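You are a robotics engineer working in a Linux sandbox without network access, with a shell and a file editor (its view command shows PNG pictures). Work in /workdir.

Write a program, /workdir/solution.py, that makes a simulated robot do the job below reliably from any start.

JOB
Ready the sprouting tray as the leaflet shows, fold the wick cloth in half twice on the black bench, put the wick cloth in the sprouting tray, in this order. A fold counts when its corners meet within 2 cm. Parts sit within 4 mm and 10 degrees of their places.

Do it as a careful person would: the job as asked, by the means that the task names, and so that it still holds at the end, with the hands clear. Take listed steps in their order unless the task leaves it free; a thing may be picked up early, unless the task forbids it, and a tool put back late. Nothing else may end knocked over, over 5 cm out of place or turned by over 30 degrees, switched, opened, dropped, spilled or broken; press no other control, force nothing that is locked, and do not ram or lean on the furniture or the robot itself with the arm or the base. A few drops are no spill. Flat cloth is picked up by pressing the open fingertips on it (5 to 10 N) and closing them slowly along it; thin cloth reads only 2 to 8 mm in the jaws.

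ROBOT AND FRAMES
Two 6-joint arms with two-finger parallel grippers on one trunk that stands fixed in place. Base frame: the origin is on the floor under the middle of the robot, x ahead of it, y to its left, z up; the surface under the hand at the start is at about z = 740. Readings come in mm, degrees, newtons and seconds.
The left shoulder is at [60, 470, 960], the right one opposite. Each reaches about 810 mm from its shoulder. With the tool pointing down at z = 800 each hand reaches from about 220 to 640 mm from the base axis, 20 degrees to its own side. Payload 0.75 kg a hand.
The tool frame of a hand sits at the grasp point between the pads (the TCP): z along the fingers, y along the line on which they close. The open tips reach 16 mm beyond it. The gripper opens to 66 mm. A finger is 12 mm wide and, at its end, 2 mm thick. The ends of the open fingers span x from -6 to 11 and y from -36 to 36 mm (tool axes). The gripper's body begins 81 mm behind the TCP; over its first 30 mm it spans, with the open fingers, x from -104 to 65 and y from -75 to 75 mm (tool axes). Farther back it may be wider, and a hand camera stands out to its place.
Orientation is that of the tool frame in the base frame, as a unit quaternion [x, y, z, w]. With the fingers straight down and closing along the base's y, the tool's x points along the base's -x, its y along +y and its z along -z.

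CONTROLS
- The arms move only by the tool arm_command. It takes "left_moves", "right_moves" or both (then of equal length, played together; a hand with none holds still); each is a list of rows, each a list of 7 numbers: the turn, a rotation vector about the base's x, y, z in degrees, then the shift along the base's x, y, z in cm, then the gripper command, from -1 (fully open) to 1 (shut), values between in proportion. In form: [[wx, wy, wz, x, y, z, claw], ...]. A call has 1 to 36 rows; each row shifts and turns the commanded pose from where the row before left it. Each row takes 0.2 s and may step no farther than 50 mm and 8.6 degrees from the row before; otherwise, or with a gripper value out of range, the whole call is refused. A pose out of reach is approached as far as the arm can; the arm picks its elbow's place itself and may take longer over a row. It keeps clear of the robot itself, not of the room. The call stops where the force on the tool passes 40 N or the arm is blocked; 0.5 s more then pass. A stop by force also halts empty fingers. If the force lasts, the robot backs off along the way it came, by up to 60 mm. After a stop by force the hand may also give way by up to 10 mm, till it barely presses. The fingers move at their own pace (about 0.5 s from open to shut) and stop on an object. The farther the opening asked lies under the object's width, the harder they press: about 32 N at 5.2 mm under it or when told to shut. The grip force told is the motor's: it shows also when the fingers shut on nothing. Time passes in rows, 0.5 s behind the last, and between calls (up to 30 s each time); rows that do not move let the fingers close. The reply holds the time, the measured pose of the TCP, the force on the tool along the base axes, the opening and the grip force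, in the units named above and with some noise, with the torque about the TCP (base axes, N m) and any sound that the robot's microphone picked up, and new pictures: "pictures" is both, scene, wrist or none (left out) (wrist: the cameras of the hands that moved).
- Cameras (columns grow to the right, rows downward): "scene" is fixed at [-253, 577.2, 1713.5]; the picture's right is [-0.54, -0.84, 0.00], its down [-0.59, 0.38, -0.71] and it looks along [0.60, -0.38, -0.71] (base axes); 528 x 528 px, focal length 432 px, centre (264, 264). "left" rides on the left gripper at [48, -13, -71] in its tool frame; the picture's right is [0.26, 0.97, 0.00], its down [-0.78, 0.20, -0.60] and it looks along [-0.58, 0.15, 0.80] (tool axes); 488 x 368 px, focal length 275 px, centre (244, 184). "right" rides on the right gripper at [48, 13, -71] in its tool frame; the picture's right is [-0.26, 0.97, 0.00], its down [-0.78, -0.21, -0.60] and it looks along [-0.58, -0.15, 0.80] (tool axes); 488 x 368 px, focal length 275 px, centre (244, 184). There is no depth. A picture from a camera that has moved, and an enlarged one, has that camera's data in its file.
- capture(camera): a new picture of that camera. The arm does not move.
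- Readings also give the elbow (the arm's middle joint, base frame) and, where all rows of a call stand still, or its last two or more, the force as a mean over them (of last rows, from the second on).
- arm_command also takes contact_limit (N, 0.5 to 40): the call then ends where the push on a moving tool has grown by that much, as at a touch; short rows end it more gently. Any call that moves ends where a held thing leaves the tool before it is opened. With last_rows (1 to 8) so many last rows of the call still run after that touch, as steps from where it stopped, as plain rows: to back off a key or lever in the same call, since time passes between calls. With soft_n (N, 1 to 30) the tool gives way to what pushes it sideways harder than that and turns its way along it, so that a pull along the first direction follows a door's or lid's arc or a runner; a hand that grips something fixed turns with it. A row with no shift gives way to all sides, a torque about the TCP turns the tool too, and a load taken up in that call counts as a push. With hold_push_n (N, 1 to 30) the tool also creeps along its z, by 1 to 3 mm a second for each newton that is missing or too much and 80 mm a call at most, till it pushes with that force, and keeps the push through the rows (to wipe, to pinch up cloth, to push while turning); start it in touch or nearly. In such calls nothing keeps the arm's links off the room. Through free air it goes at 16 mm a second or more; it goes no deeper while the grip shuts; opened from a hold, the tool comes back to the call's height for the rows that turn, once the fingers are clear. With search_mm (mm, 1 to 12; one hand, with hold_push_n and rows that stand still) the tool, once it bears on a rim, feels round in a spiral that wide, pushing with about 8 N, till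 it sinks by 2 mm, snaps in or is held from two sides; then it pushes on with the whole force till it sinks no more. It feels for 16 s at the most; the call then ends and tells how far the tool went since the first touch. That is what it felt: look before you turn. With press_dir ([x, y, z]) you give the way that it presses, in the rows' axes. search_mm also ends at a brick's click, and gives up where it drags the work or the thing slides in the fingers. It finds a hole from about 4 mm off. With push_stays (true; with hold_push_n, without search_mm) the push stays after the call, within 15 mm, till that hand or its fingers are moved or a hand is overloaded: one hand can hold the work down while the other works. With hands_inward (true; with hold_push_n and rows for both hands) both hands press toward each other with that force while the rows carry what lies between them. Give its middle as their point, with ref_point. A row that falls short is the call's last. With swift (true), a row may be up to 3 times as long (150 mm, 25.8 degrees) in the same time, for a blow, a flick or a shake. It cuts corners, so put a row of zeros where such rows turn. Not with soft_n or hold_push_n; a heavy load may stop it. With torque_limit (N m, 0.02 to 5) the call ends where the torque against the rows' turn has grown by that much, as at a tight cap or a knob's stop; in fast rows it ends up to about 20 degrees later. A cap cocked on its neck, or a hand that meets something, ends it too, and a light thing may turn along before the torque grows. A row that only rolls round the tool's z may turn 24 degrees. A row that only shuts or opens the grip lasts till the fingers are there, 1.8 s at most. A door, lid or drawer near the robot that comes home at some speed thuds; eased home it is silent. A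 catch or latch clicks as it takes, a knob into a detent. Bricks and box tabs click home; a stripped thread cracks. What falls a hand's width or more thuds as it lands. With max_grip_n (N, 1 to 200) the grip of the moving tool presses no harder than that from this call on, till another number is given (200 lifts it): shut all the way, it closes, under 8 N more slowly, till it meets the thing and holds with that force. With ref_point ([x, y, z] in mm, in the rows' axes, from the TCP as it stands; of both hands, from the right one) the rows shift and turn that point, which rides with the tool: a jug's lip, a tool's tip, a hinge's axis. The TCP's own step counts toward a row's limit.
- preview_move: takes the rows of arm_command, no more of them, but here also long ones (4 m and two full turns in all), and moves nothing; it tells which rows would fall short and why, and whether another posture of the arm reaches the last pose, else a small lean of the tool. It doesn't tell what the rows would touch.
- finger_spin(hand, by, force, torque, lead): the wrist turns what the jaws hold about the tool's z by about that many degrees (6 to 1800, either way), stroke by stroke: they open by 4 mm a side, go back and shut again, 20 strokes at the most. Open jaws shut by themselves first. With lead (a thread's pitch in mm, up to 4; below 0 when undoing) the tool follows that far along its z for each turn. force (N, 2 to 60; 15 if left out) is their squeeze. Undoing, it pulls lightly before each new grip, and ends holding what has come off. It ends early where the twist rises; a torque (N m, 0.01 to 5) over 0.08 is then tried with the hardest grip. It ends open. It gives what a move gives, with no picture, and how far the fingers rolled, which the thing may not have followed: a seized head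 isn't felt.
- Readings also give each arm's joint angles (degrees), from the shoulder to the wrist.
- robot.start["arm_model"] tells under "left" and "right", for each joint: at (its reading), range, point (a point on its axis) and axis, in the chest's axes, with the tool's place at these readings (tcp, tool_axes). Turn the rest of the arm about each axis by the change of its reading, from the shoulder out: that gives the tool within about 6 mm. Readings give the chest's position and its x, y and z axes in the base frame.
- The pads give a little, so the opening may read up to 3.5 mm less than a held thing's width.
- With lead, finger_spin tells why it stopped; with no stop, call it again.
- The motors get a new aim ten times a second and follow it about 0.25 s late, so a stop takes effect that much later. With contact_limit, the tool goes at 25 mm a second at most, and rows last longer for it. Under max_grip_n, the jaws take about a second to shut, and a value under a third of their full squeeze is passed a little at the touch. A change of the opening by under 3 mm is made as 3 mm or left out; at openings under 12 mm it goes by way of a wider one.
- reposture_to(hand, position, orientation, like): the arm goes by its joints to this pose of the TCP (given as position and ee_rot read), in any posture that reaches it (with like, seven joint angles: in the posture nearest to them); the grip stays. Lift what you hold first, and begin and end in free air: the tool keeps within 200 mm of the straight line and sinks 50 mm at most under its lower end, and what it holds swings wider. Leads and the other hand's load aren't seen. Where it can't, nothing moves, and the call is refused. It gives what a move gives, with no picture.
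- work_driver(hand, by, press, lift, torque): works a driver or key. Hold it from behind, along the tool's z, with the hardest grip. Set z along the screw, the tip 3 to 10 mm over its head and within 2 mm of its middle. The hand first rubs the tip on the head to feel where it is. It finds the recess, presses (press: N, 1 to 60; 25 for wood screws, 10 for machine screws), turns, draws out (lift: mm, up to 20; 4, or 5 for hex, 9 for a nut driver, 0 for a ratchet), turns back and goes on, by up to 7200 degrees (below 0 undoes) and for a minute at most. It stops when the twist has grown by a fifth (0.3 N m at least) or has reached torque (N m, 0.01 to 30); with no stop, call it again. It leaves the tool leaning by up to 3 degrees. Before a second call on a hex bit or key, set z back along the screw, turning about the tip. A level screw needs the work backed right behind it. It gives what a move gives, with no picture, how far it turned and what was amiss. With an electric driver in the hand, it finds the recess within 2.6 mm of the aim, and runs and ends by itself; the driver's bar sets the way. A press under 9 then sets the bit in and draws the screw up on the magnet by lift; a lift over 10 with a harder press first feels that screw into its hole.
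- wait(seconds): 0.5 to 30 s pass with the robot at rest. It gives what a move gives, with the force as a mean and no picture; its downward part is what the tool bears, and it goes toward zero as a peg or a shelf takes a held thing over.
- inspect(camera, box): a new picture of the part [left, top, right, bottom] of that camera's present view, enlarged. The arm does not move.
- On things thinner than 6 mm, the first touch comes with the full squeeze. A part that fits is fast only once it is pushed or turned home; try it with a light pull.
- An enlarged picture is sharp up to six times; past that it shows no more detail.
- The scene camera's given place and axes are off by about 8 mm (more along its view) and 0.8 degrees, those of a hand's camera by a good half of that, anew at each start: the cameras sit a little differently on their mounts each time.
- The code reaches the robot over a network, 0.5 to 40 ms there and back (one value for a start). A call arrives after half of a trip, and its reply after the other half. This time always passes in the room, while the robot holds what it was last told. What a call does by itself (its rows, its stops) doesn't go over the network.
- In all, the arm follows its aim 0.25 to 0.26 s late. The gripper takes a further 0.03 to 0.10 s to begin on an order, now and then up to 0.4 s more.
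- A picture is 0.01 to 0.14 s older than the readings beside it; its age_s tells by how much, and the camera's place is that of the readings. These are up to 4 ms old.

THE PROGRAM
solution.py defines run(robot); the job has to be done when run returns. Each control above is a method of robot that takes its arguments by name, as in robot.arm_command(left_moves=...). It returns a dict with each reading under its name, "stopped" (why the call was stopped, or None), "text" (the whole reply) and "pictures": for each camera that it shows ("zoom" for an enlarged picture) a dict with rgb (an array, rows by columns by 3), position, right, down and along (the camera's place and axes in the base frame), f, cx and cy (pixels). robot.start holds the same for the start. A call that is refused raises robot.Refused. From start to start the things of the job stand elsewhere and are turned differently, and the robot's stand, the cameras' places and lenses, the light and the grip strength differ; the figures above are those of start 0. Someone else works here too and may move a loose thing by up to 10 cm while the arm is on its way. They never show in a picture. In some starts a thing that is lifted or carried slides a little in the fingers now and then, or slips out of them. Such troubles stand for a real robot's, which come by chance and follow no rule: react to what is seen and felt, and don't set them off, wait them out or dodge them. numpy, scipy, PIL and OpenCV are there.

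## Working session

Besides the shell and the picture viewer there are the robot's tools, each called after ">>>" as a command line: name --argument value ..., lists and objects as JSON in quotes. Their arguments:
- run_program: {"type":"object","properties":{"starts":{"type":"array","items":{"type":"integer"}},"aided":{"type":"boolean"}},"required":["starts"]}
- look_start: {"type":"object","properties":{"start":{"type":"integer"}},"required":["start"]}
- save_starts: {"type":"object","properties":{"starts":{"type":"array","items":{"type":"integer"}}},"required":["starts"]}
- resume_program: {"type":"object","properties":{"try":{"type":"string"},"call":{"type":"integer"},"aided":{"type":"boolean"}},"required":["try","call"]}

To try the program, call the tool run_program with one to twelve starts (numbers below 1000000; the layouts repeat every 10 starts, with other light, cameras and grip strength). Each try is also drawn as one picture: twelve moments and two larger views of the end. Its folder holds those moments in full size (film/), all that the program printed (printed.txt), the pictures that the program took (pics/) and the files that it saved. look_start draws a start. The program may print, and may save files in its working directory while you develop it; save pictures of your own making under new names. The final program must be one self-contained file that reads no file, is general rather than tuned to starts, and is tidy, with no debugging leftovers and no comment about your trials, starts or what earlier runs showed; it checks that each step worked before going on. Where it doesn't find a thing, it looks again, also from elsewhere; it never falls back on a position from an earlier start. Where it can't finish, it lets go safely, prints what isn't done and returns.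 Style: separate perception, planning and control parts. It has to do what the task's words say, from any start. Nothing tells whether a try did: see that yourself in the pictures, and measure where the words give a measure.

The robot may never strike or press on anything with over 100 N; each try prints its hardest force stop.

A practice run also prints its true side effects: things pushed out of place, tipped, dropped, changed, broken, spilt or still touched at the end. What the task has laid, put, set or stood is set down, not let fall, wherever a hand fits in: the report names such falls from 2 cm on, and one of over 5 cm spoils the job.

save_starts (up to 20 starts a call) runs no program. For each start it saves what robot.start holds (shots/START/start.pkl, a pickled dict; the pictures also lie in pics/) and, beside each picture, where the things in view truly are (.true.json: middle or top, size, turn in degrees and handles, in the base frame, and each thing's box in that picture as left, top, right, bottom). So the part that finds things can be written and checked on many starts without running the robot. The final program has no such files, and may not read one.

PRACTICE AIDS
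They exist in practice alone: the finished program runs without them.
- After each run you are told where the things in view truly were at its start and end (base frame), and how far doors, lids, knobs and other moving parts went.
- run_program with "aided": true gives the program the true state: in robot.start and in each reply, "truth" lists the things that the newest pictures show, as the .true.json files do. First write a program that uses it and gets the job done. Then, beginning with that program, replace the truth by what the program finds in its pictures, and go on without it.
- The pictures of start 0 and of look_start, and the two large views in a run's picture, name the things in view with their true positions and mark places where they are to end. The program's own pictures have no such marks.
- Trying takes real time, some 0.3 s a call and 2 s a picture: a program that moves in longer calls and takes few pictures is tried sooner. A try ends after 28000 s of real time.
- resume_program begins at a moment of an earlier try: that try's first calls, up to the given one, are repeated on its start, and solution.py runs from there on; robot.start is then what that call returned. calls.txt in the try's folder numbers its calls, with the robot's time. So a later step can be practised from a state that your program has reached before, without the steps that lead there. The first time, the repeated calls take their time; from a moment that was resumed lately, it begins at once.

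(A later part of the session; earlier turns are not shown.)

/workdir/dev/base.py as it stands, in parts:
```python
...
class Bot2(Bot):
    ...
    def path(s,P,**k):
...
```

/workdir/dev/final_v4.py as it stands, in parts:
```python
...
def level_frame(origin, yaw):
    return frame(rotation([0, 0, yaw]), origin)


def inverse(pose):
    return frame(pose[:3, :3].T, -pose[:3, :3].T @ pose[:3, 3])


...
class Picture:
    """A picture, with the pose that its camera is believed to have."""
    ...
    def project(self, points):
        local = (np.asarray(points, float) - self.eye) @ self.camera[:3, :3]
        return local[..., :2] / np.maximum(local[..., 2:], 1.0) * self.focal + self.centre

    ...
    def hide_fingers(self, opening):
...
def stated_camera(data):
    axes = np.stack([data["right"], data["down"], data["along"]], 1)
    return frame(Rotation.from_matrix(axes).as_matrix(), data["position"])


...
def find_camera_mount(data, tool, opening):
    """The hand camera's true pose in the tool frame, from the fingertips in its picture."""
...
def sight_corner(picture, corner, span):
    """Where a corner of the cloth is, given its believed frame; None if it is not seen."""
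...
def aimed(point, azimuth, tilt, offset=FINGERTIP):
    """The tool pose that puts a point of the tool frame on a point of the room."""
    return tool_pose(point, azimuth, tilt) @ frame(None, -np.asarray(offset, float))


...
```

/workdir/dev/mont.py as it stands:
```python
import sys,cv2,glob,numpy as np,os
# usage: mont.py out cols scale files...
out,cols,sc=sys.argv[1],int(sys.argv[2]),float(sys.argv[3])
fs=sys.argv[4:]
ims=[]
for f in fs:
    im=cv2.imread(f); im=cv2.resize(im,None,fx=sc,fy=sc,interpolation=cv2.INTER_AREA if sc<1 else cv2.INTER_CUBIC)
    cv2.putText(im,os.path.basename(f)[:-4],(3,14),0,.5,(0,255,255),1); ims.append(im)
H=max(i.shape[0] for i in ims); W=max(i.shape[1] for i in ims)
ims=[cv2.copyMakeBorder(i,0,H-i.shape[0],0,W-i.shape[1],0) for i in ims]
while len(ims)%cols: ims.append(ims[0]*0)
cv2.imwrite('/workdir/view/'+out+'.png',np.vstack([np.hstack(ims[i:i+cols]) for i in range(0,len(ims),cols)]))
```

```bash
cd /workdir; P=runs/141_start436/pics; python3 dev/mont.py a 3 1 $P/180_left.png $P/182_left.png $P/184_left.png $P/195_left.png $P/048_right.png $P/198_left.png; cat $P/184_left.json; cat src/30_things.py | sed -n 1,110p; cat src/10_model.py
```

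```text
{"position": [318.1, -42.3, 832.8], "right": [-0.2154, 0.97, -0.1128], "down": [0.3661, 0.1874, 0.9116], "along": [0.9053, 0.1551, -0.3954], "f": 274.8, "cx": 244.0, "cy": 184.0, "age_s": 0.045}# ============================================================================
# Perception: the things of the job
# ============================================================================

SOCKET_TOP = 26.0       # height of the tray's and the rack's top over the bench
SEAT = 6.0              # height of a seated part's foot over the bench


@dataclass
class Kind:
    """A kind of part. Its frame has the origin at its foot and z along it."""
    name: str
    colour: str
    solids: list
    width: float        # across the place where it is held
    grip_height: float  # where the pads bear on it
    mark_height: float  # of the middle of its coloured portion
    stem: float         # radius of the portion that enters the socket
    height: float


def dial(name, colour):
    solids = [cylinder(4.0, (0, 20), "metal"), cylinder(7.0, (20, 34), "metal"),
              cylinder(15.0, (33.8, 46.2), colour), cylinder(12.8, (46.7, 46.8), "white")]
    return Kind(name, colour, solids, 30.0, 40.0, 41.0, 4.0, 46.0)


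FEEDER = Kind("drip feeder", "blue",
              [cylinder(10.0, (0, 20), "blue"), cylinder(14.0, (20, 31), "blue"),
               cylinder(16.0, (34, 86), "clear", scale=np.inf),
               *(cylinder(16.1, (z - 0.55, z + 0.55), "blue", scale=2.2) for z in (48, 60, 72))],
              32.0, 54.0, 25.0, 10.0, 86.0)
THERMOMETER = dial("dial thermometer", "red")
METER = dial("moisture meter", "purple")
STAKE = Kind("name stake", "yellow",
             [cylinder(4.0, (0, 20), "yellow"), cylinder(7.0, (20, 34), "yellow"),
              box((-1.5, 1.5), (-15, 15), (34.5, 56), "yellow")],
             30.0, 44.0, 40.0, 4.0, 56.0)


@dataclass
class Socket:
    kind: Kind
    at: tuple
    filled: bool

    @property
    def seat(self):
        return frame(None, [*self.at, SEAT])


class Holder:
    """The tray or the rack. Its frame lies on the bench under the middle socket."""

    def __init__(self, name, body, sockets, ringed):
        self.name, self.body, self.sockets, self.ringed = name, body, sockets, ringed
        self.pose = None

    def solids(self):
        solids = list(self.body)
        for socket in self.sockets:
            kind, top = socket.kind, SOCKET_TOP
            if self.ringed:
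                solids.append(cylinder(kind.stem + 7.4, (top, top + 0.1), kind.colour, socket.at))
            if socket.filled:
                solids += [solid.placed(socket.seat) for solid in kind.solids[1:]]
            elif self.marks():
                solids.append(cylinder(kind.stem + 2.0, (top, top + 0.2), "green" if self.ringed else None, socket.at))
            else:
                solids.append(cylinder(kind.stem + 0.3, (top, top + 0.2), "black", socket.at))
        return solids

    def placed_solids(self):
        return [solid.placed(self.pose) for solid in self.solids()]

    def marks(self):
        """The coloured spots by which it is known: their colours and places."""
        return [(s.kind.colour, np.array([*s.at, SEAT + s.kind.mark_height if s.filled else SOCKET_TOP]))
                for s in self.sockets if s.filled or self.ringed]


def empty_tray():
    body = [box((-21.5, 21.5), (-110, 110), (0, SOCKET_TOP), "green"),
            box((-241, -21.5), (-109.5, 109.5), (0, SOCKET_TOP - 0.7), "green")]
    kinds = (FEEDER, THERMOMETER, STAKE, METER, FEEDER)
    sockets = [Socket(kind, (0.0, 46.0 * (2 - i)), False) for i, kind in enumerate(kinds)]
    return Holder("sprouting tray", body, sockets, True)


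def full_rack():
    body = [box((-120, 120), (-24, 24), (1, SOCKET_TOP), "grey")]
    kinds = (THERMOMETER, METER, STAKE, FEEDER, FEEDER)
    sockets = [Socket(kind, (48.0 * (i - 2), 0.0), True) for i, kind in enumerate(kinds)]
    return Holder("socket block", body, sockets, False)


HUES = {"red": (2, 16, 0.42), "yellow": (48, 13, 0.5), "green": (122, 38, 0.18),
        "blue": (222, 22, 0.3), "purple": (283, 34, 0.22)}


def colour_mask(picture, colour):
    smooth = cv2.GaussianBlur(picture.colours, (0, 0), 0.7)
    hue, saturation, value = np.moveaxis(cv2.cvtColor(smooth, cv2.COLOR_RGB2HSV), -1, 0)
    middle, width, least = HUES[colour]
    return (np.abs(wrap(hue - middle)) < width) & (saturation > least) & (value > 45) & (picture.hidden == 0)


def colour_spots(picture, colour, z, sizes=(8.0, 60.0)):
    """Where spots of a colour and of about a part's size would lie at this height."""
    mask = cv2.morphologyEx(colour_mask(picture, colour).astype(np.uint8), cv2.MORPH_CLOSE, np.ones((3, 3)))
# ============================================================================
# The robot's model: kinematics and the errors of its readings
# ============================================================================

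FULL_OPENING = 66.0
FINGERTIP = np.array([3.0, 0.0, 15.5])      # middle of the fingers' end, tool frame
PAD = np.array([2.0, 0.0, 5.0])             # where the pads bear on a part


class ArmModel:
    """Tells where a hand and its camera truly are, given what the motors read."""

    JOINTS = [0, 1, 3, 4, 5, 6]
    OFFSET_SPREAD = np.array([0.7, 2.0, 2.0, 2.5, 3.0, 2.5])
    BEND_SPREAD = np.array([1.0, 1.0])
    MOUNT_TURN_SPREAD = 0.3

    def __init__(self, start, side):
        data = start["arm_model"][side]
        chest = np.array(start["chest position"], float)
        self.home = np.array(data["at"], float)[self.JOINTS]
        self.limits = np.array(data["range"], float)[self.JOINTS]
        self.points = np.array(data["point"], float)[self.JOINTS] + chest
        self.axes = unit(np.array(data["axis"], float)[self.JOINTS])
        axes = Rotation.from_matrix(np.array(data["tool_axes"]).T).as_matrix()
        self.tool = frame(axes, data["tcp"] + chest)
        self.shoulder = self.points[1]
        self.hand_length = np.linalg.norm(self.tool[:3, 3] - self.points[4])
        upper = self.points[2] - self.shoulder
        self.upper_length = np.linalg.norm(upper)
        self.fore_length = np.linalg.norm(self.points[4] - self.points[2])
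        self.least_rise = np.radians(90.0 - angle_between(upper, UP) - (self.limits[1, 1] - self.home[1]))
        self.errors = np.zeros(8)
        self.rise = 0.0         # what a touch has shown the hand to be higher still, in the posture at hand
        self.mount = np.eye(4)

    def forward(self, joints, with_jacobian=False):
        pose, axes, points = np.eye(4), [], []
        for axis, point, angle in zip(self.axes, self.points, joints - self.home):
            axes.append(pose[:3, :3] @ axis)
            points.append(carry(pose, point))
            turn = rotation(axis * angle)
            pose = pose @ frame(turn, point - turn @ point)
        pose = pose @ self.tool
        if not with_jacobian:
            return pose
        linear = np.radians(np.cross(axes, pose[:3, 3] - points))
        return pose, np.vstack([linear.T, np.transpose(axes)])

    def solve(self, pose, joints):
        """The joint angles for a pose, in the posture nearest to the given one."""
        weights = np.array([1.0, 1.0, 1.0, 3.0, 3.0, 3.0])
        joints = np.array(joints, float)
        for _ in range(60):
            now, jacobian = self.forward(joints, True)
            miss = difference(pose, now) * weights
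            if np.abs(miss).max() < 0.01:
                break
            jacobian = jacobian * weights[:, None]
            step = np.linalg.solve(jacobian.T @ jacobian + 0.01 * np.eye(6), jacobian.T @ miss)
            joints += step * min(1.0, 12.0 / np.abs(step).max())
        return joints

    def refined(self, joints, pose):
        """Joint angles that agree best with their own rounded readings and with the tool's."""
        now, jacobian = self.forward(joints, True)
        weights = np.array([0.5, 0.5, 0.5, 0.7, 0.7, 0.7])
        jacobian = jacobian * weights[:, None]
        miss = difference(pose, now) * weights
        return joints + np.linalg.solve(jacobian.T @ jacobian + np.eye(6), jacobian.T @ miss)

    def joint_errors(self, joints, errors):
        """Fixed offsets, and the bend of shoulder and elbow under their weight."""
        upper = np.sin(np.radians(joints[1] + 11.0))
        fore = np.sin(np.radians(joints[1] + joints[2]))
        bend = np.zeros(6)
        bend[1] = errors[6] * (0.6 * upper + 0.4 * fore)
        bend[2] = errors[7] * fore
        return errors[:6] + bend

    def true_pose(self, joints, errors=None):
        errors = self.errors if errors is None else errors
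        return shifted(self.forward(joints + self.joint_errors(joints, errors)), UP * self.rise)

    def reading_for(self, pose, joints):
        """The joint readings at which the tool truly has this pose."""
        true = self.solve(shifted(pose, -UP * self.rise), joints + self.joint_errors(joints, self.errors))
        for _ in range(2):
            joints = true - self.joint_errors(joints, self.errors)
        return joints

    def winding(self, joints):
        """Roughly the tool's azimuth, counted on past half a turn."""
        return self.axes[0, 2] * (joints[0] - joints[5] - joints[3] * np.cos(np.radians(joints[4])))

    def spare_reach(self, pose):
        """How much farther the arm could stretch with the tool in this pose."""
        wrist = pose[:3, 3] - self.hand_length * pose[:3, 2] - self.shoulder
        out = np.hypot(*wrist[:2])
        rise = max(np.arctan2(wrist[2], out), self.least_rise)
        return self.fore_length - np.hypot(out - self.upper_length * np.cos(rise),
                                           wrist[2] - self.upper_length * np.sin(rise))

    def swivel(self, angle):
        """Take the whole arm to stand turned by this much more. Returns the change to what it has seen so far."""
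        self.errors[0] += angle * self.axes[0, 2]
        return turned(np.eye(4), UP * angle, self.points[0])

    def calibrate(self, sightings):
        """Fit the errors to sightings of one thing that stands still on the bench.

        Returns the thing's pose and the worst remaining misfit, in standard deviations, or None if it is too bad.
        """
        play = np.diag(np.array([0.8, 0.8, 0.8, 0.2, 0.2, 0.2]) ** 2)
        whiten = [np.linalg.cholesky(np.linalg.inv(s.covariance + play)).T for s in sightings]
        seen = [inverse(s.picture.camera) @ s.pose for s in sightings]
        last = sightings[-1].pose
        spread = np.r_[self.OFFSET_SPREAD, self.BEND_SPREAD, [self.MOUNT_TURN_SPREAD] * 3]

        def turned_mount(x):
            return frame(rotation(x[8:11]), FINGERTIP) @ frame(None, -FINGERTIP) @ self.mount

        def thing(x):
            return level_frame([last[0, 3] + x[11], last[1, 3] + x[12], BENCH_Z], yaw_of(last) + x[13])

        def misfit(x):
            mount, place = turned_mount(x), thing(x)
            parts = [w @ difference(self.true_pose(s.picture.joints, x[:8]) @ mount @ relative, place)
                     for s, relative, w in zip(sightings, seen, whiten)]
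            return np.concatenate(parts + [x[:11] / spread])

        best = least_squares(misfit, np.r_[self.errors, np.zeros(6)], loss="soft_l1", f_scale=2.0)
        if len(sightings) < 4 or np.abs(best.fun).max() > 7.0:
            return last, None
        self.errors, self.mount = best.x[:8], turned_mount(best.x)
        return thing(best.x), float(np.abs(best.fun).max())
```

View /workdir/view/a.png

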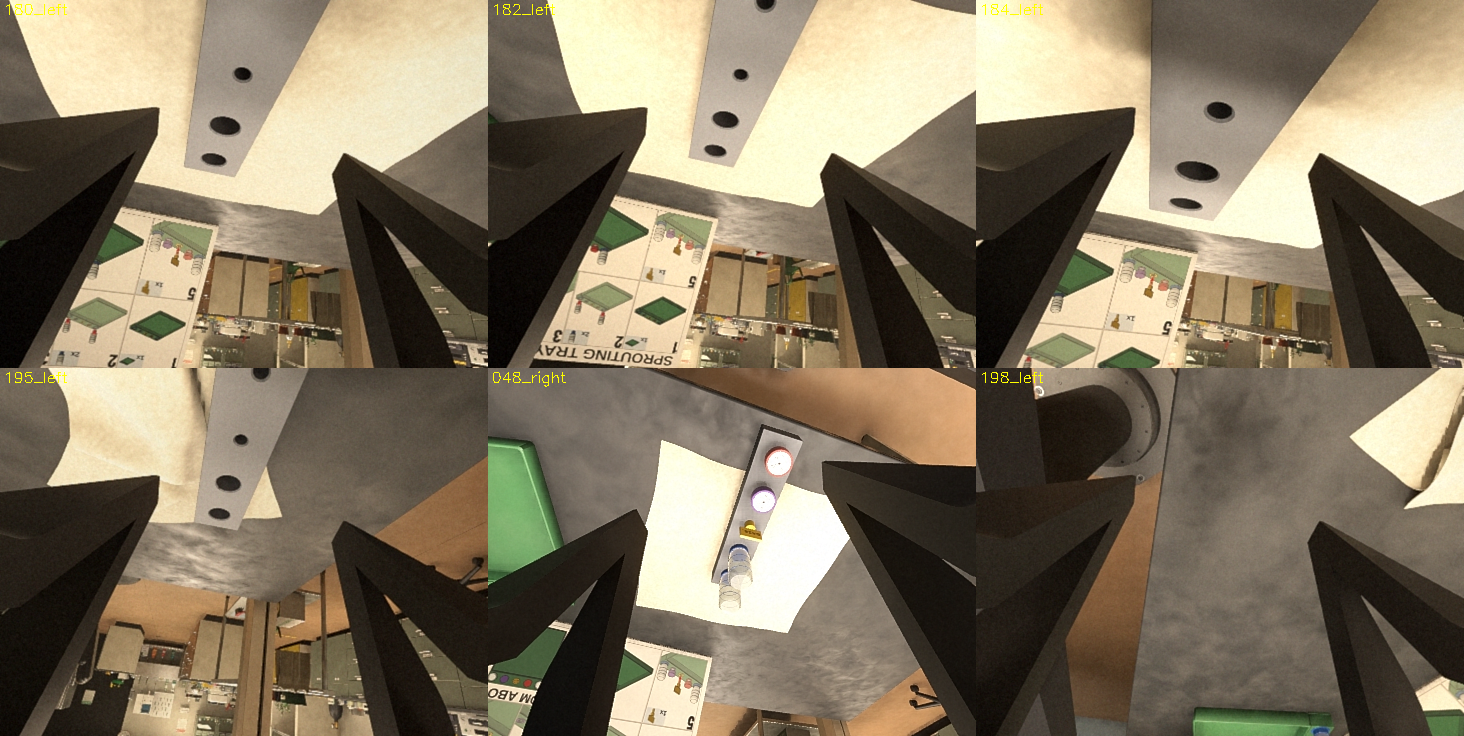

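```bash
cd /workdir; F=""; for s in 658 103 325 547 49; do P=runs/141_start$s/pics; L=$(ls $P/*_right.png | tail -3); F="$F $L"; done; python3 dev/mont.py a 3 1 $F; cat dev/shift.py | head -40; ls runs/141_start658; cat src/40_cloth.py
```

```text
import re,sys,glob,os,numpy as np
np.set_printoptions(precision=0,suppress=True,linewidth=200)
for d in sorted(glob.glob('/workdir/runs/*')):
    if int(os.path.basename(d)[:3])<int(sys.argv[1]) or not os.path.exists(d+'/notes.txt'): continue
    L=open(d+'/notes.txt').read().split('\n')
    if not any('== put' in l for l in L): continue
    last=None; out=[]; put=False; yaw=None; rows=[]
    for l in L:
        m=re.search(r'TRUE (\S+) top',l)
        if m: last=np.array(eval(m.group(1)),float)
        if '== put' in l: put=True
        if not put or last is None: continue
        m=re.search(r'\] folded \[([^\]]*)\] (\S+)',l)
        if m:
            mid=np.array(m.group(1).split(),float); v=last.mean(0)[:2]-mid[:2]; yaw=np.degrees(np.arctan2(v[1],v[0]))-45; rows.append(('folded',last,yaw))
        m=re.search(r'\] (held|gate) \[([^\]]*)\]',l)
        if m:
            tip=np.array(m.group(2).split(),float); v=last.mean(0)[:2]-tip[:2]; rows.append((m.group(1),last,np.degrees(np.arctan2(v[1],v[0]))-45))
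    print(os.path.basename(d))
    for n,c,y in rows:
        a=np.radians(y); R=np.array([[np.cos(a),np.sin(a)],[-np.sin(a),np.cos(a)]]); q=(c[:,:2]-c[:,:2].mean(0))@R.T
        print('   %-7s yaw %4.0f along %s across %s z %s spread %.0f'%(n,y,q[:,0],q[:,1],c[:,2]-740,np.linalg.norm(c[:,None,:2]-c[:,:2],axis=-1).max()))
calls.txt
film
film.png
pics
printed.txt
solution.py
# ============================================================================
# Perception: the cloth and the bench's edge
# ============================================================================

CLOTH_Z = BENCH_Z + 1.5
OPEN, HALVED, QUARTERED = (304.0, 304.0), (300.0, 146.0), (146.0, 146.0)


@dataclass
class Cloth:
    """The cloth's outline: a rectangle about the origin of a level frame."""
    pose: np.ndarray
    size: tuple

    @property
    def middle(self):
        return self.pose[:3, 3]

    def corner(self, along, across):
        """The frame of a corner, given by two signs; its x axis points into the cloth."""
        place = [along * self.size[0] / 2, across * self.size[1] / 2, 0.0]
        return self.pose @ level_frame(place, azimuth_of([-along, -across]))

    def outline(self):
        """Points on the outline, and the direction into the cloth at each."""
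        points, inward = [], []
        for axis in (0, 1):
            out, along = np.eye(3)[axis], np.eye(3)[1 - axis]
            count = int(self.size[1 - axis] / 18)
            steps = np.linspace(-1, 1, count)[:, None] * (self.size[1 - axis] / 2 - 12) * along
            for sign in (1, -1):
                points.append(steps + sign * out * self.size[axis] / 2)
                inward.append(np.tile(-sign * out, (count, 1)))
        return np.vstack(points), np.vstack(inward)


def match_outline(pictures, outline, pose, span, turn, gap):
    """Shift and turn an outline till it is bright inside and dark outside, a gap from it.

    Returns its pose, and for each of its points in how many pictures it was in view and was so.
    """
    points, inward = outline
    step = gap * 0.7
    shifts = grid(span * heading(0), span * heading(90), step)
    count = int(np.ceil(np.radians(turn) * np.abs(points).max() / step))
    lights = [cv2.GaussianBlur(colour_features(picture.rgb)[..., 2], (0, 0), 1.0) for picture in pictures]
    trials = []
    for yaw in np.linspace(-turn, turn, 2 * count + 1):
        trial = pose @ level_frame([0, 0, 0], yaw)
        inner, outer = (carry(trial, points + sign * gap * inward) + shifts[:, None] for sign in (1, -1))
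        score = seen = matched = 0
        for picture, light in zip(pictures, lights):
            a, b = picture.project(inner), picture.project(outer)
            shown = picture.shows(a) & picture.shows(b)
            contrast = picture.lookup(light, a) - picture.lookup(light, b) - 0.09
            score = score + (np.clip(contrast, -0.09, 0.12) * shown).sum(1)
            seen, matched = seen + shown, matched + (shown & (contrast > 0))
        best = score.argmax()
        trials.append((score[best], shifted(trial, shifts[best]), seen[best], matched[best]))
    return max(trials, key=lambda trial: trial[0])[1:]


def sight_cloth(pictures, cloth, span, turn):
    """The cloth near where it is believed to be, and the share of its outline that lies as it should."""
    outline = cloth.outline()
    pose, _, _ = match_outline(pictures, outline, cloth.pose, span, turn, 13.0)
    pose, _, _ = match_outline(pictures, outline, pose, 14.0, 5.0, 4.0)
    _, seen, matched = match_outline(pictures, outline, pose, 0.0, 0.0, 12.0)
    sides = sum(matched[outline[1] @ heading(azimuth) > 0.9].sum() >= 2 for azimuth in (0, 90, 180, 270))
    return Cloth(pose, cloth.size), float(matched.sum() / seen.sum()) if sides >= 3 else 0.0


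def outline_share(pictures, cloth):
    """The share of the cloth's outline that the pictures show where it is believed to be."""
    _, seen, matched = match_outline(list(pictures), cloth.outline(), cloth.pose, 0.0, 0.0, 12.0)
    return float(matched.sum() / max(seen.sum(), 1))


def trace_hem(picture, start, along, inward, reach):
    """The line of the cloth's edge over 32 mm from a point near it: a point on it and its direction, or None."""
    steps, offsets = np.arange(4.0, 37.0, 2.0), np.arange(-reach, reach, 0.25)
    pixels = picture.project(start + steps[:, None, None] * along + offsets[:, None] * inward)
    light = picture.sample(pixels).mean(-1)
    slopes = gaussian_filter1d(light, 3.0, axis=1, order=1) * picture.shows(pixels)
    best = slopes.argmax(1)
    clear = (slopes.max(1) > 0.008 * light.max(1)) & (best > 0) & (best < len(offsets) - 1)
    if clear.sum() < 6:
        return None
    slope, offset = theilslopes(offsets[best][clear], steps[clear], method="joint")[:2]
    if np.sum(clear & (np.abs(offsets[best] - offset - slope * steps) < 1.5)) < 6:
        return None
    return start + offset * inward, along + slope * inward


def sight_corner(picture, corner, span):
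    """Where a corner of the cloth is, given its believed frame; None if it is not seen."""
    legs, steps = np.array([heading(45), heading(-45)]), np.arange(4.0, 44.0, 2.0)
    outline = ((legs[:, None] * steps[:, None]).reshape(-1, 3), np.repeat(legs[::-1], len(steps), 0))
    pose, _, _ = match_outline([picture], outline, corner, span, 14.0, 2.5)
    legs = legs @ pose[:3, :3].T
    hems = [trace_hem(picture, pose[:3, 3], along, inward, 8.0) for along, inward in (legs, legs[::-1])]
    if hems[0] is None or hems[1] is None:
        return None
    (first, one_way), (second, other_way) = hems
    return first + one_way * np.cross(second - first, other_way)[2] / np.cross(one_way, other_way)[2]


def sight_hem(picture, point, inward, span):
    """Where the cloth's edge passes the point, else the point itself."""
    along = np.cross(UP, inward)
    hem = trace_hem(picture, point - 20.0 * along, along, inward, span)
    return point if hem is None else hem[0] + 20.0 * hem[1]


def by_far_end(picture, cloth):
    """The cloth, placed along its length by its far end; the near one looks short where it droops."""
    along = cloth.pose[:3, 0]
    ends = carry(cloth.pose, [[cloth.size[0] / 2, across, 0.0] for across in (42.0, 48.0, 54.0)])
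    shift = np.median([(sight_hem(picture, end, -along, 22.0) - end) @ along for end in ends])
    note("  far end", shift)
    return Cloth(shifted(cloth.pose, shift * along), cloth.size)


def sight_bench_edge(picture, point, span, length):
    """The x at which the bench's top ends toward the robot, within a span of the point; None if it is not seen."""
    offsets = np.arange(span, -span, -0.5)
    lines = np.linspace(-length / 2, length / 2, 15)[:, None, None] * heading(90) + offsets[:, None] * heading(0)
    pixels = picture.project(np.r_[point[:2], BENCH_Z] + lines)
    shown = cv2.erode(picture.shows(pixels).astype(np.uint8), np.ones((1, 13))) > 0
    slopes = gaussian_filter1d(colour_features(picture.sample(pixels)), 2.0, axis=1, order=1)
    strength = np.linalg.norm((slopes * shown[..., None]).sum(0), axis=-1) / np.maximum(shown.sum(0), 6)
    peaks = (strength > max(0.012, 0.3 * strength.max())) & (strength > np.roll(strength, -1))
    return float(point[0] + offsets[peaks.argmax()]) if peaks.any() else None
```

View /workdir/view/a.png

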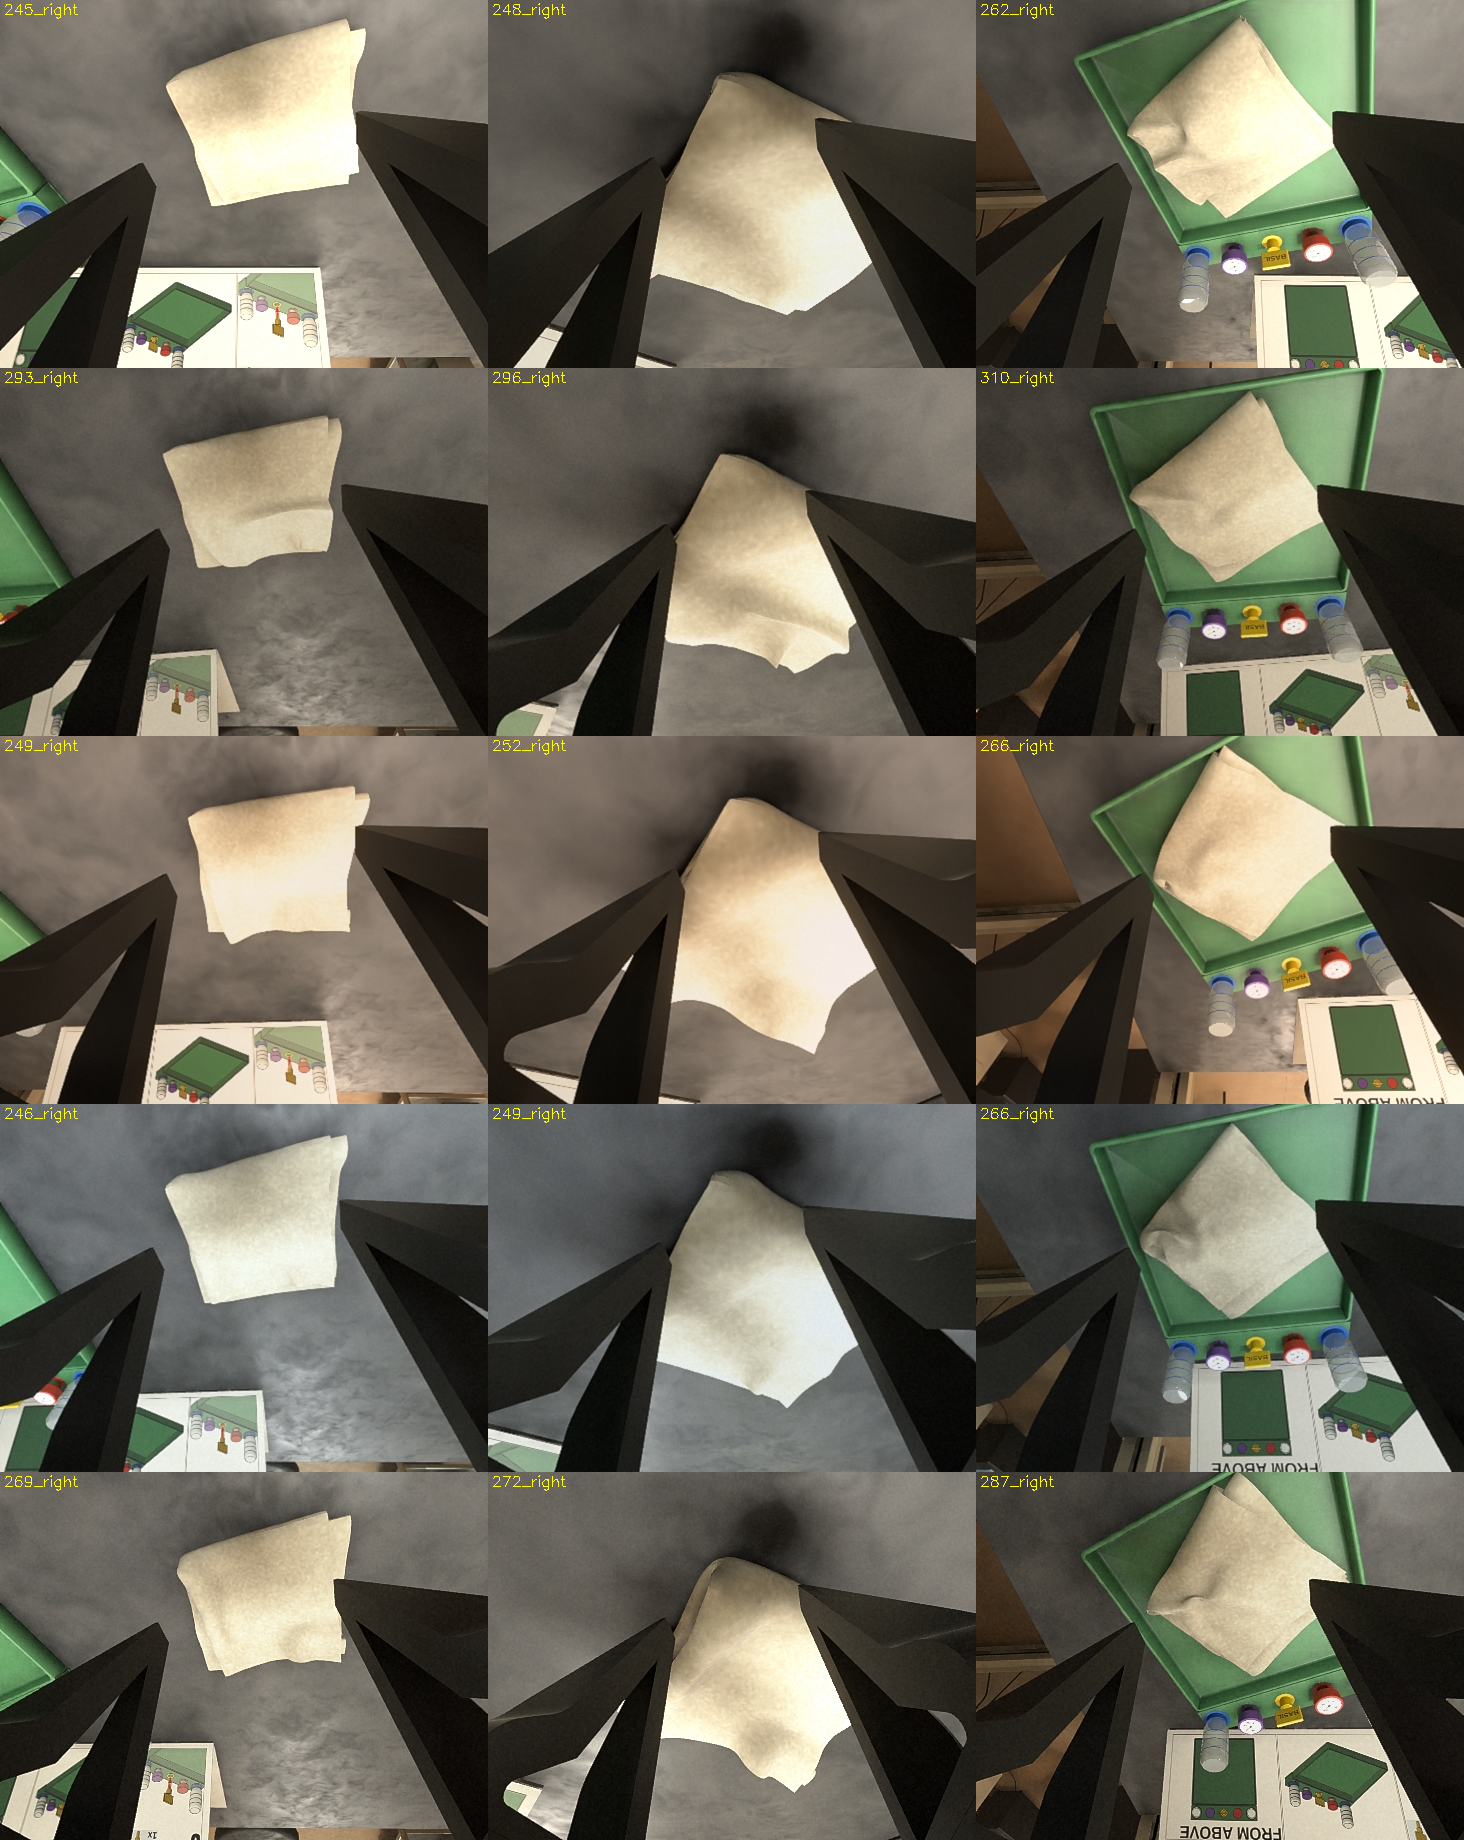

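```bash
cd /workdir; grep -n "class Picture" -A62 src/20_vision.py | head -120; grep -n "def find_camera_mount" -A30 src/*.py; grep -n "def stated_tool" -A8 src/*.py; grep -n "def tool_pose" -A8 src/*.py
```

```text
11:class Picture:
12-    """A picture, with the pose that its camera is believed to have."""
13-
14-    def __init__(self, data, camera=None):
15-        self.rgb = np.ascontiguousarray(data["rgb"], dtype=np.uint8)
16-        self.colours = self.rgb.astype(np.float32)
17-        self.focal = float(data["f"])
18-        self.centre = np.array([data["cx"], data["cy"]], float)
19-        self.size = np.array(self.rgb.shape[1::-1])
20-        self.camera = stated_camera(data) if camera is None else camera
21-        self.tool = None
22-        self.joints = None
23-        self.hidden = np.zeros(self.rgb.shape[:2], np.uint8)
24-
25-    @property
26-    def eye(self):
27-        return self.camera[:3, 3]
28-
29-    def project(self, points):
30-        local = (np.asarray(points, float) - self.eye) @ self.camera[:3, :3]
31-        return local[..., :2] / np.maximum(local[..., 2:], 1.0) * self.focal + self.centre
32-
33-    def scale_at(self, point):
34-        """Pixels per mm."""
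35-        return self.focal / np.linalg.norm(point - self.eye)
36-
37-    def rays(self, pixels):
38-        flat = (np.asarray(pixels, float) - self.centre) / self.focal
39-        return unit(np.concatenate([flat, np.ones_like(flat[..., :1])], -1) @ self.camera[:3, :3].T)
40-
41-    def on_level(self, pixels, z):
42-        """Where the pixels' rays meet a level plane; very far off if they do not."""
43-        rays = self.rays(pixels)
44-        return self.eye + rays * ((z - self.eye[2]) / np.minimum(rays[..., 2], -1e-3))[..., None]
45-
46-    def lookup(self, image, pixels):
47-        column, row = np.moveaxis(np.clip(pixels, 0, self.size - 1).astype(int), -1, 0)
48-        return image[row, column]
49-
50-    def shows(self, pixels, margin=2.0):
51-        inside = np.all((pixels > margin) & (pixels < self.size - margin), -1)
52-        return inside & (self.lookup(self.hidden, pixels) == 0)
53-
54-    def sample(self, pixels):
55-        """Colours at a two-dimensional array of pixels."""
56-        grid = (pixels - 0.5).astype(np.float32)
57-        return cv2.remap(self.colours, grid[..., 0], grid[..., 1], cv2.INTER_LINEAR,
58-                         borderMode=cv2.BORDER_REPLICATE)
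59-
60-    def hide_fingers(self, opening):
61-        for sign in (1, -1):
62-            corners = []
63-            for height, margin in ((-1.0, 1.2), (25.0, 1.8), (45.0, 4.0), (68.0, 9.0)):
64-                for x in (7.8 + 0.205 * height + margin, -1.9 - 0.365 * height - margin):
65-                    for y in (-0.8, 2.4 + 0.43 * height + margin):
66-                        corners.append([x, sign * (opening / 2 + y), FINGERTIP[2] - height])
67-            pixels = np.clip(self.project(carry(self.tool, corners)), -20000, 20000)
68-            cv2.fillConvexPoly(self.hidden, cv2.convexHull(pixels.astype(np.int32)), 1)
69-
70-
71-def stated_camera(data):
72-    axes = np.stack([data["right"], data["down"], data["along"]], 1)
73-    return frame(Rotation.from_matrix(axes).as_matrix(), data["position"])
src/20_vision.py:313:def find_camera_mount(data, tool, opening):
src/20_vision.py-314-    """The hand camera's true pose in the tool frame, from the fingertips in its picture."""
src/20_vision.py-315-    picture = Picture(data, inverse(tool) @ stated_camera(data))
src/20_vision.py-316-    points, directions = finger_edges(opening)
src/20_vision.py-317-    _, normals = image_normals(picture, points, directions)
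src/20_vision.py-318-    shifts = np.mgrid[-14:14.1:1.0, -14:14.1:1.0, -15:15.1:2.5].reshape(3, -1).T @ picture.camera[:3, :3].T
src/20_vision.py-319-    pixels = picture.project(points + shifts[:, None])
src/20_vision.py-320-    light = cv2.GaussianBlur(colour_features(picture.rgb)[..., 2], (0, 0), 0.7)
src/20_vision.py-321-    contrast = picture.lookup(light, pixels + 4 * normals) - picture.lookup(light, pixels - 4 * normals)
src/20_vision.py-322-    guess = frame(None, shifts[np.clip(contrast, -0.25, 0.3).sum(1).argmax()])
src/20_vision.py-323-    lighter = np.tile(UP, (len(points), 1))
src/20_vision.py-324-    fit = fit_pose(picture, lambda pose: (carry(pose, points), directions @ pose[:3, :3].T, lighter),
src/20_vision.py-325-                   guess, [15, 15, 15, 0.5, 0.5, 0.5], (8, 5, 3, 2, 2), np.eye(4))
src/20_vision.py-326-    return inverse(fit.pose) @ picture.camera
src/20_vision.py-327-
src/20_vision.py-328-
src/20_vision.py:76:def stated_tool(reply, side):
src/20_vision.py-77-    return frame(Rotation.from_quat(reply[side + "_ee_rot"]).as_matrix(), reply[side + "_position"])
src/20_vision.py-78-
src/20_vision.py-79-
src/20_vision.py-80-COLOURS = {
src/20_vision.py-81-    "red": (205, 55, 40), "purple": (120, 65, 150), "yellow": (230, 180, 40),
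src/20_vision.py-82-    "blue": (45, 90, 175), "green": (75, 130, 75), "white": (240, 240, 240),
src/20_vision.py-83-    "clear": (150, 150, 150), "grey": (120, 120, 120), "black": (30, 30, 30), "metal": (np.nan, np.nan, np.nan),
src/20_vision.py-84-}
src/00_geometry.py:104:def tool_pose(point, azimuth, tilt):
src/00_geometry.py-105-    """Fingers down, leaning by tilt toward the azimuth, and closing across it."""
src/00_geometry.py-106-    axes = rotation([0, 0, azimuth]) @ rotation([0, -tilt, 0]) @ np.diag([-1.0, 1.0, -1.0])
src/00_geometry.py-107-    return frame(axes, point)
src/00_geometry.py-108-
src/00_geometry.py-109-
```

```bash
cd /workdir; cat > dev/hov.py <<'E'
import sys,glob,json,numpy as np,cv2
sys.path.insert(0,'/workdir')
import importlib.util
sp=importlib.util.spec_from_file_location('s',sys.argv[1]); s=importlib.util.module_from_spec(sp); sp.loader.exec_module(s)
np.set_printoptions(precision=1,suppress=True)
def load(f):
    d=json.load(open(f[:-4]+'.json')); d['rgb']=cv2.imread(f)[...,::-1]; return d
tiles=[]
for r in sorted(glob.glob('/workdir/runs/13[89]_*')+glob.glob('/workdir/runs/14[0-9]_*')):
    if '436' in r and '141' in r: continue
    fs=sorted(glob.glob(r+'/pics/*_right.png'))
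    c=[f for f in fs if 845<load(f)['position'][2]<900 and load(f)['position'][1]>-200 and int(f.split('/')[-1][:3])>230 and load(f)['along'][2]<-0.7]
    f=c[-1] if c else fs[-2]
    d0=load(r+'/pics/000_right.png')
    right=np.array([-0.26,0.97,0.0]);down=np.array([-0.78,-0.21,-0.60]);along=np.array([-0.58,-0.15,0.80])
    M=s.stated_camera(dict(right=right,down=down,along=along,position=[48,13,-71]))
    tool0=s.stated_camera(d0)@s.inverse(M)
    mount=s.find_camera_mount(d0,tool0,66.1)
    d=load(f)
    tool=s.aimed([0,0,s.CLOTH_Z+42],0,0)
    p=s.Picture(d,tool@mount); p.tool=tool; p.hide_fingers(50)
    corner=s.level_frame([-27,0,s.CLOTH_Z],0)
    q=s.sight_corner(p,corner,20.0)
    st=s.stated_camera(d)@s.inverse(M)
    im=np.ascontiguousarray(d['rgb'][...,::-1]).copy()
    def dot(P,col,rad=3): cv2.circle(im,tuple(int(x) for x in p.project(np.array(P,float))),rad,col,-1)
    dot(corner[:3,3],(255,0,0))
    t=corner[:3,3] if q is None else q
    if q is not None: dot(q,(0,0,255))
    for sg in (1,-1):
        for x in (-8,9): dot(t+[27+x,sg*17.5,0],(0,160,0),2)
    cv2.putText(im,r.split('_')[-1]+' '+f.split('/')[-1][:3],(5,20),0,0.6,(0,255,255),1)
    print(r.split('/')[-1],q,st[:3,2],st[2,3])
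    tiles.append(im[0:260,90:420] if 0 else np.vstack([im[:26,:330],im[20:260,90:420]]))
while len(tiles)%5: tiles.append(tiles[0]*0)
cv2.imwrite('/workdir/view/a.png',np.vstack([np.hstack(tiles[i:i+5]) for i in range(0,len(tiles),5)]))
E
python3 dev/hov.py dev/final_v4.py
```

```text
138_start34 [-16.9  -0.4 741.5] [-0.  0. -1.] 802.2916705408461
139_start35 [ -9.   -0.2 741.5] [-0.1  0.  -1. ] 800.9941297580104
139_start37 [-15.7  -0.3 741.5] [-0. -0. -1.] 800.980596879347
140_start36 [-12.7  -0.8 741.5] [-0.1  0.  -1. ] 800.740214947043
140_start38 [-18.1  -1.  741.5] [-0. -0. -1.] 801.7066074230395
140_start40 [-14.1   2.3 741.5] [ 0.  0. -1.] 796.9306377421763
140_start41 [-13.8   0.1 741.5] [ 0.  0. -1.] 802.2281976755639
141_start103 [-14.7  -2.2 741.5] [-0. -0. -1.] 800.7985601076122
141_start214 [-15.2   2.3 741.5] [-0.  0. -1.] 799.5534706355003
141_start325 [-16.1   0.4 741.5] [-0.1  0.  -1. ] 802.3796625817716
141_start42 [-17.7   2.3 741.5] [ 0.  0. -1.] 805.01858825488
141_start49 [-12.5  -4.3 741.5] [-0.1  0.  -1. ] 802.2225246985513
141_start547 [-17.9   0.5 741.5] [-0. -0. -1.] 800.1968262766263
141_start658 [-17.3   1.3 741.5] [-0. -0. -1.] 801.3973794398436
```

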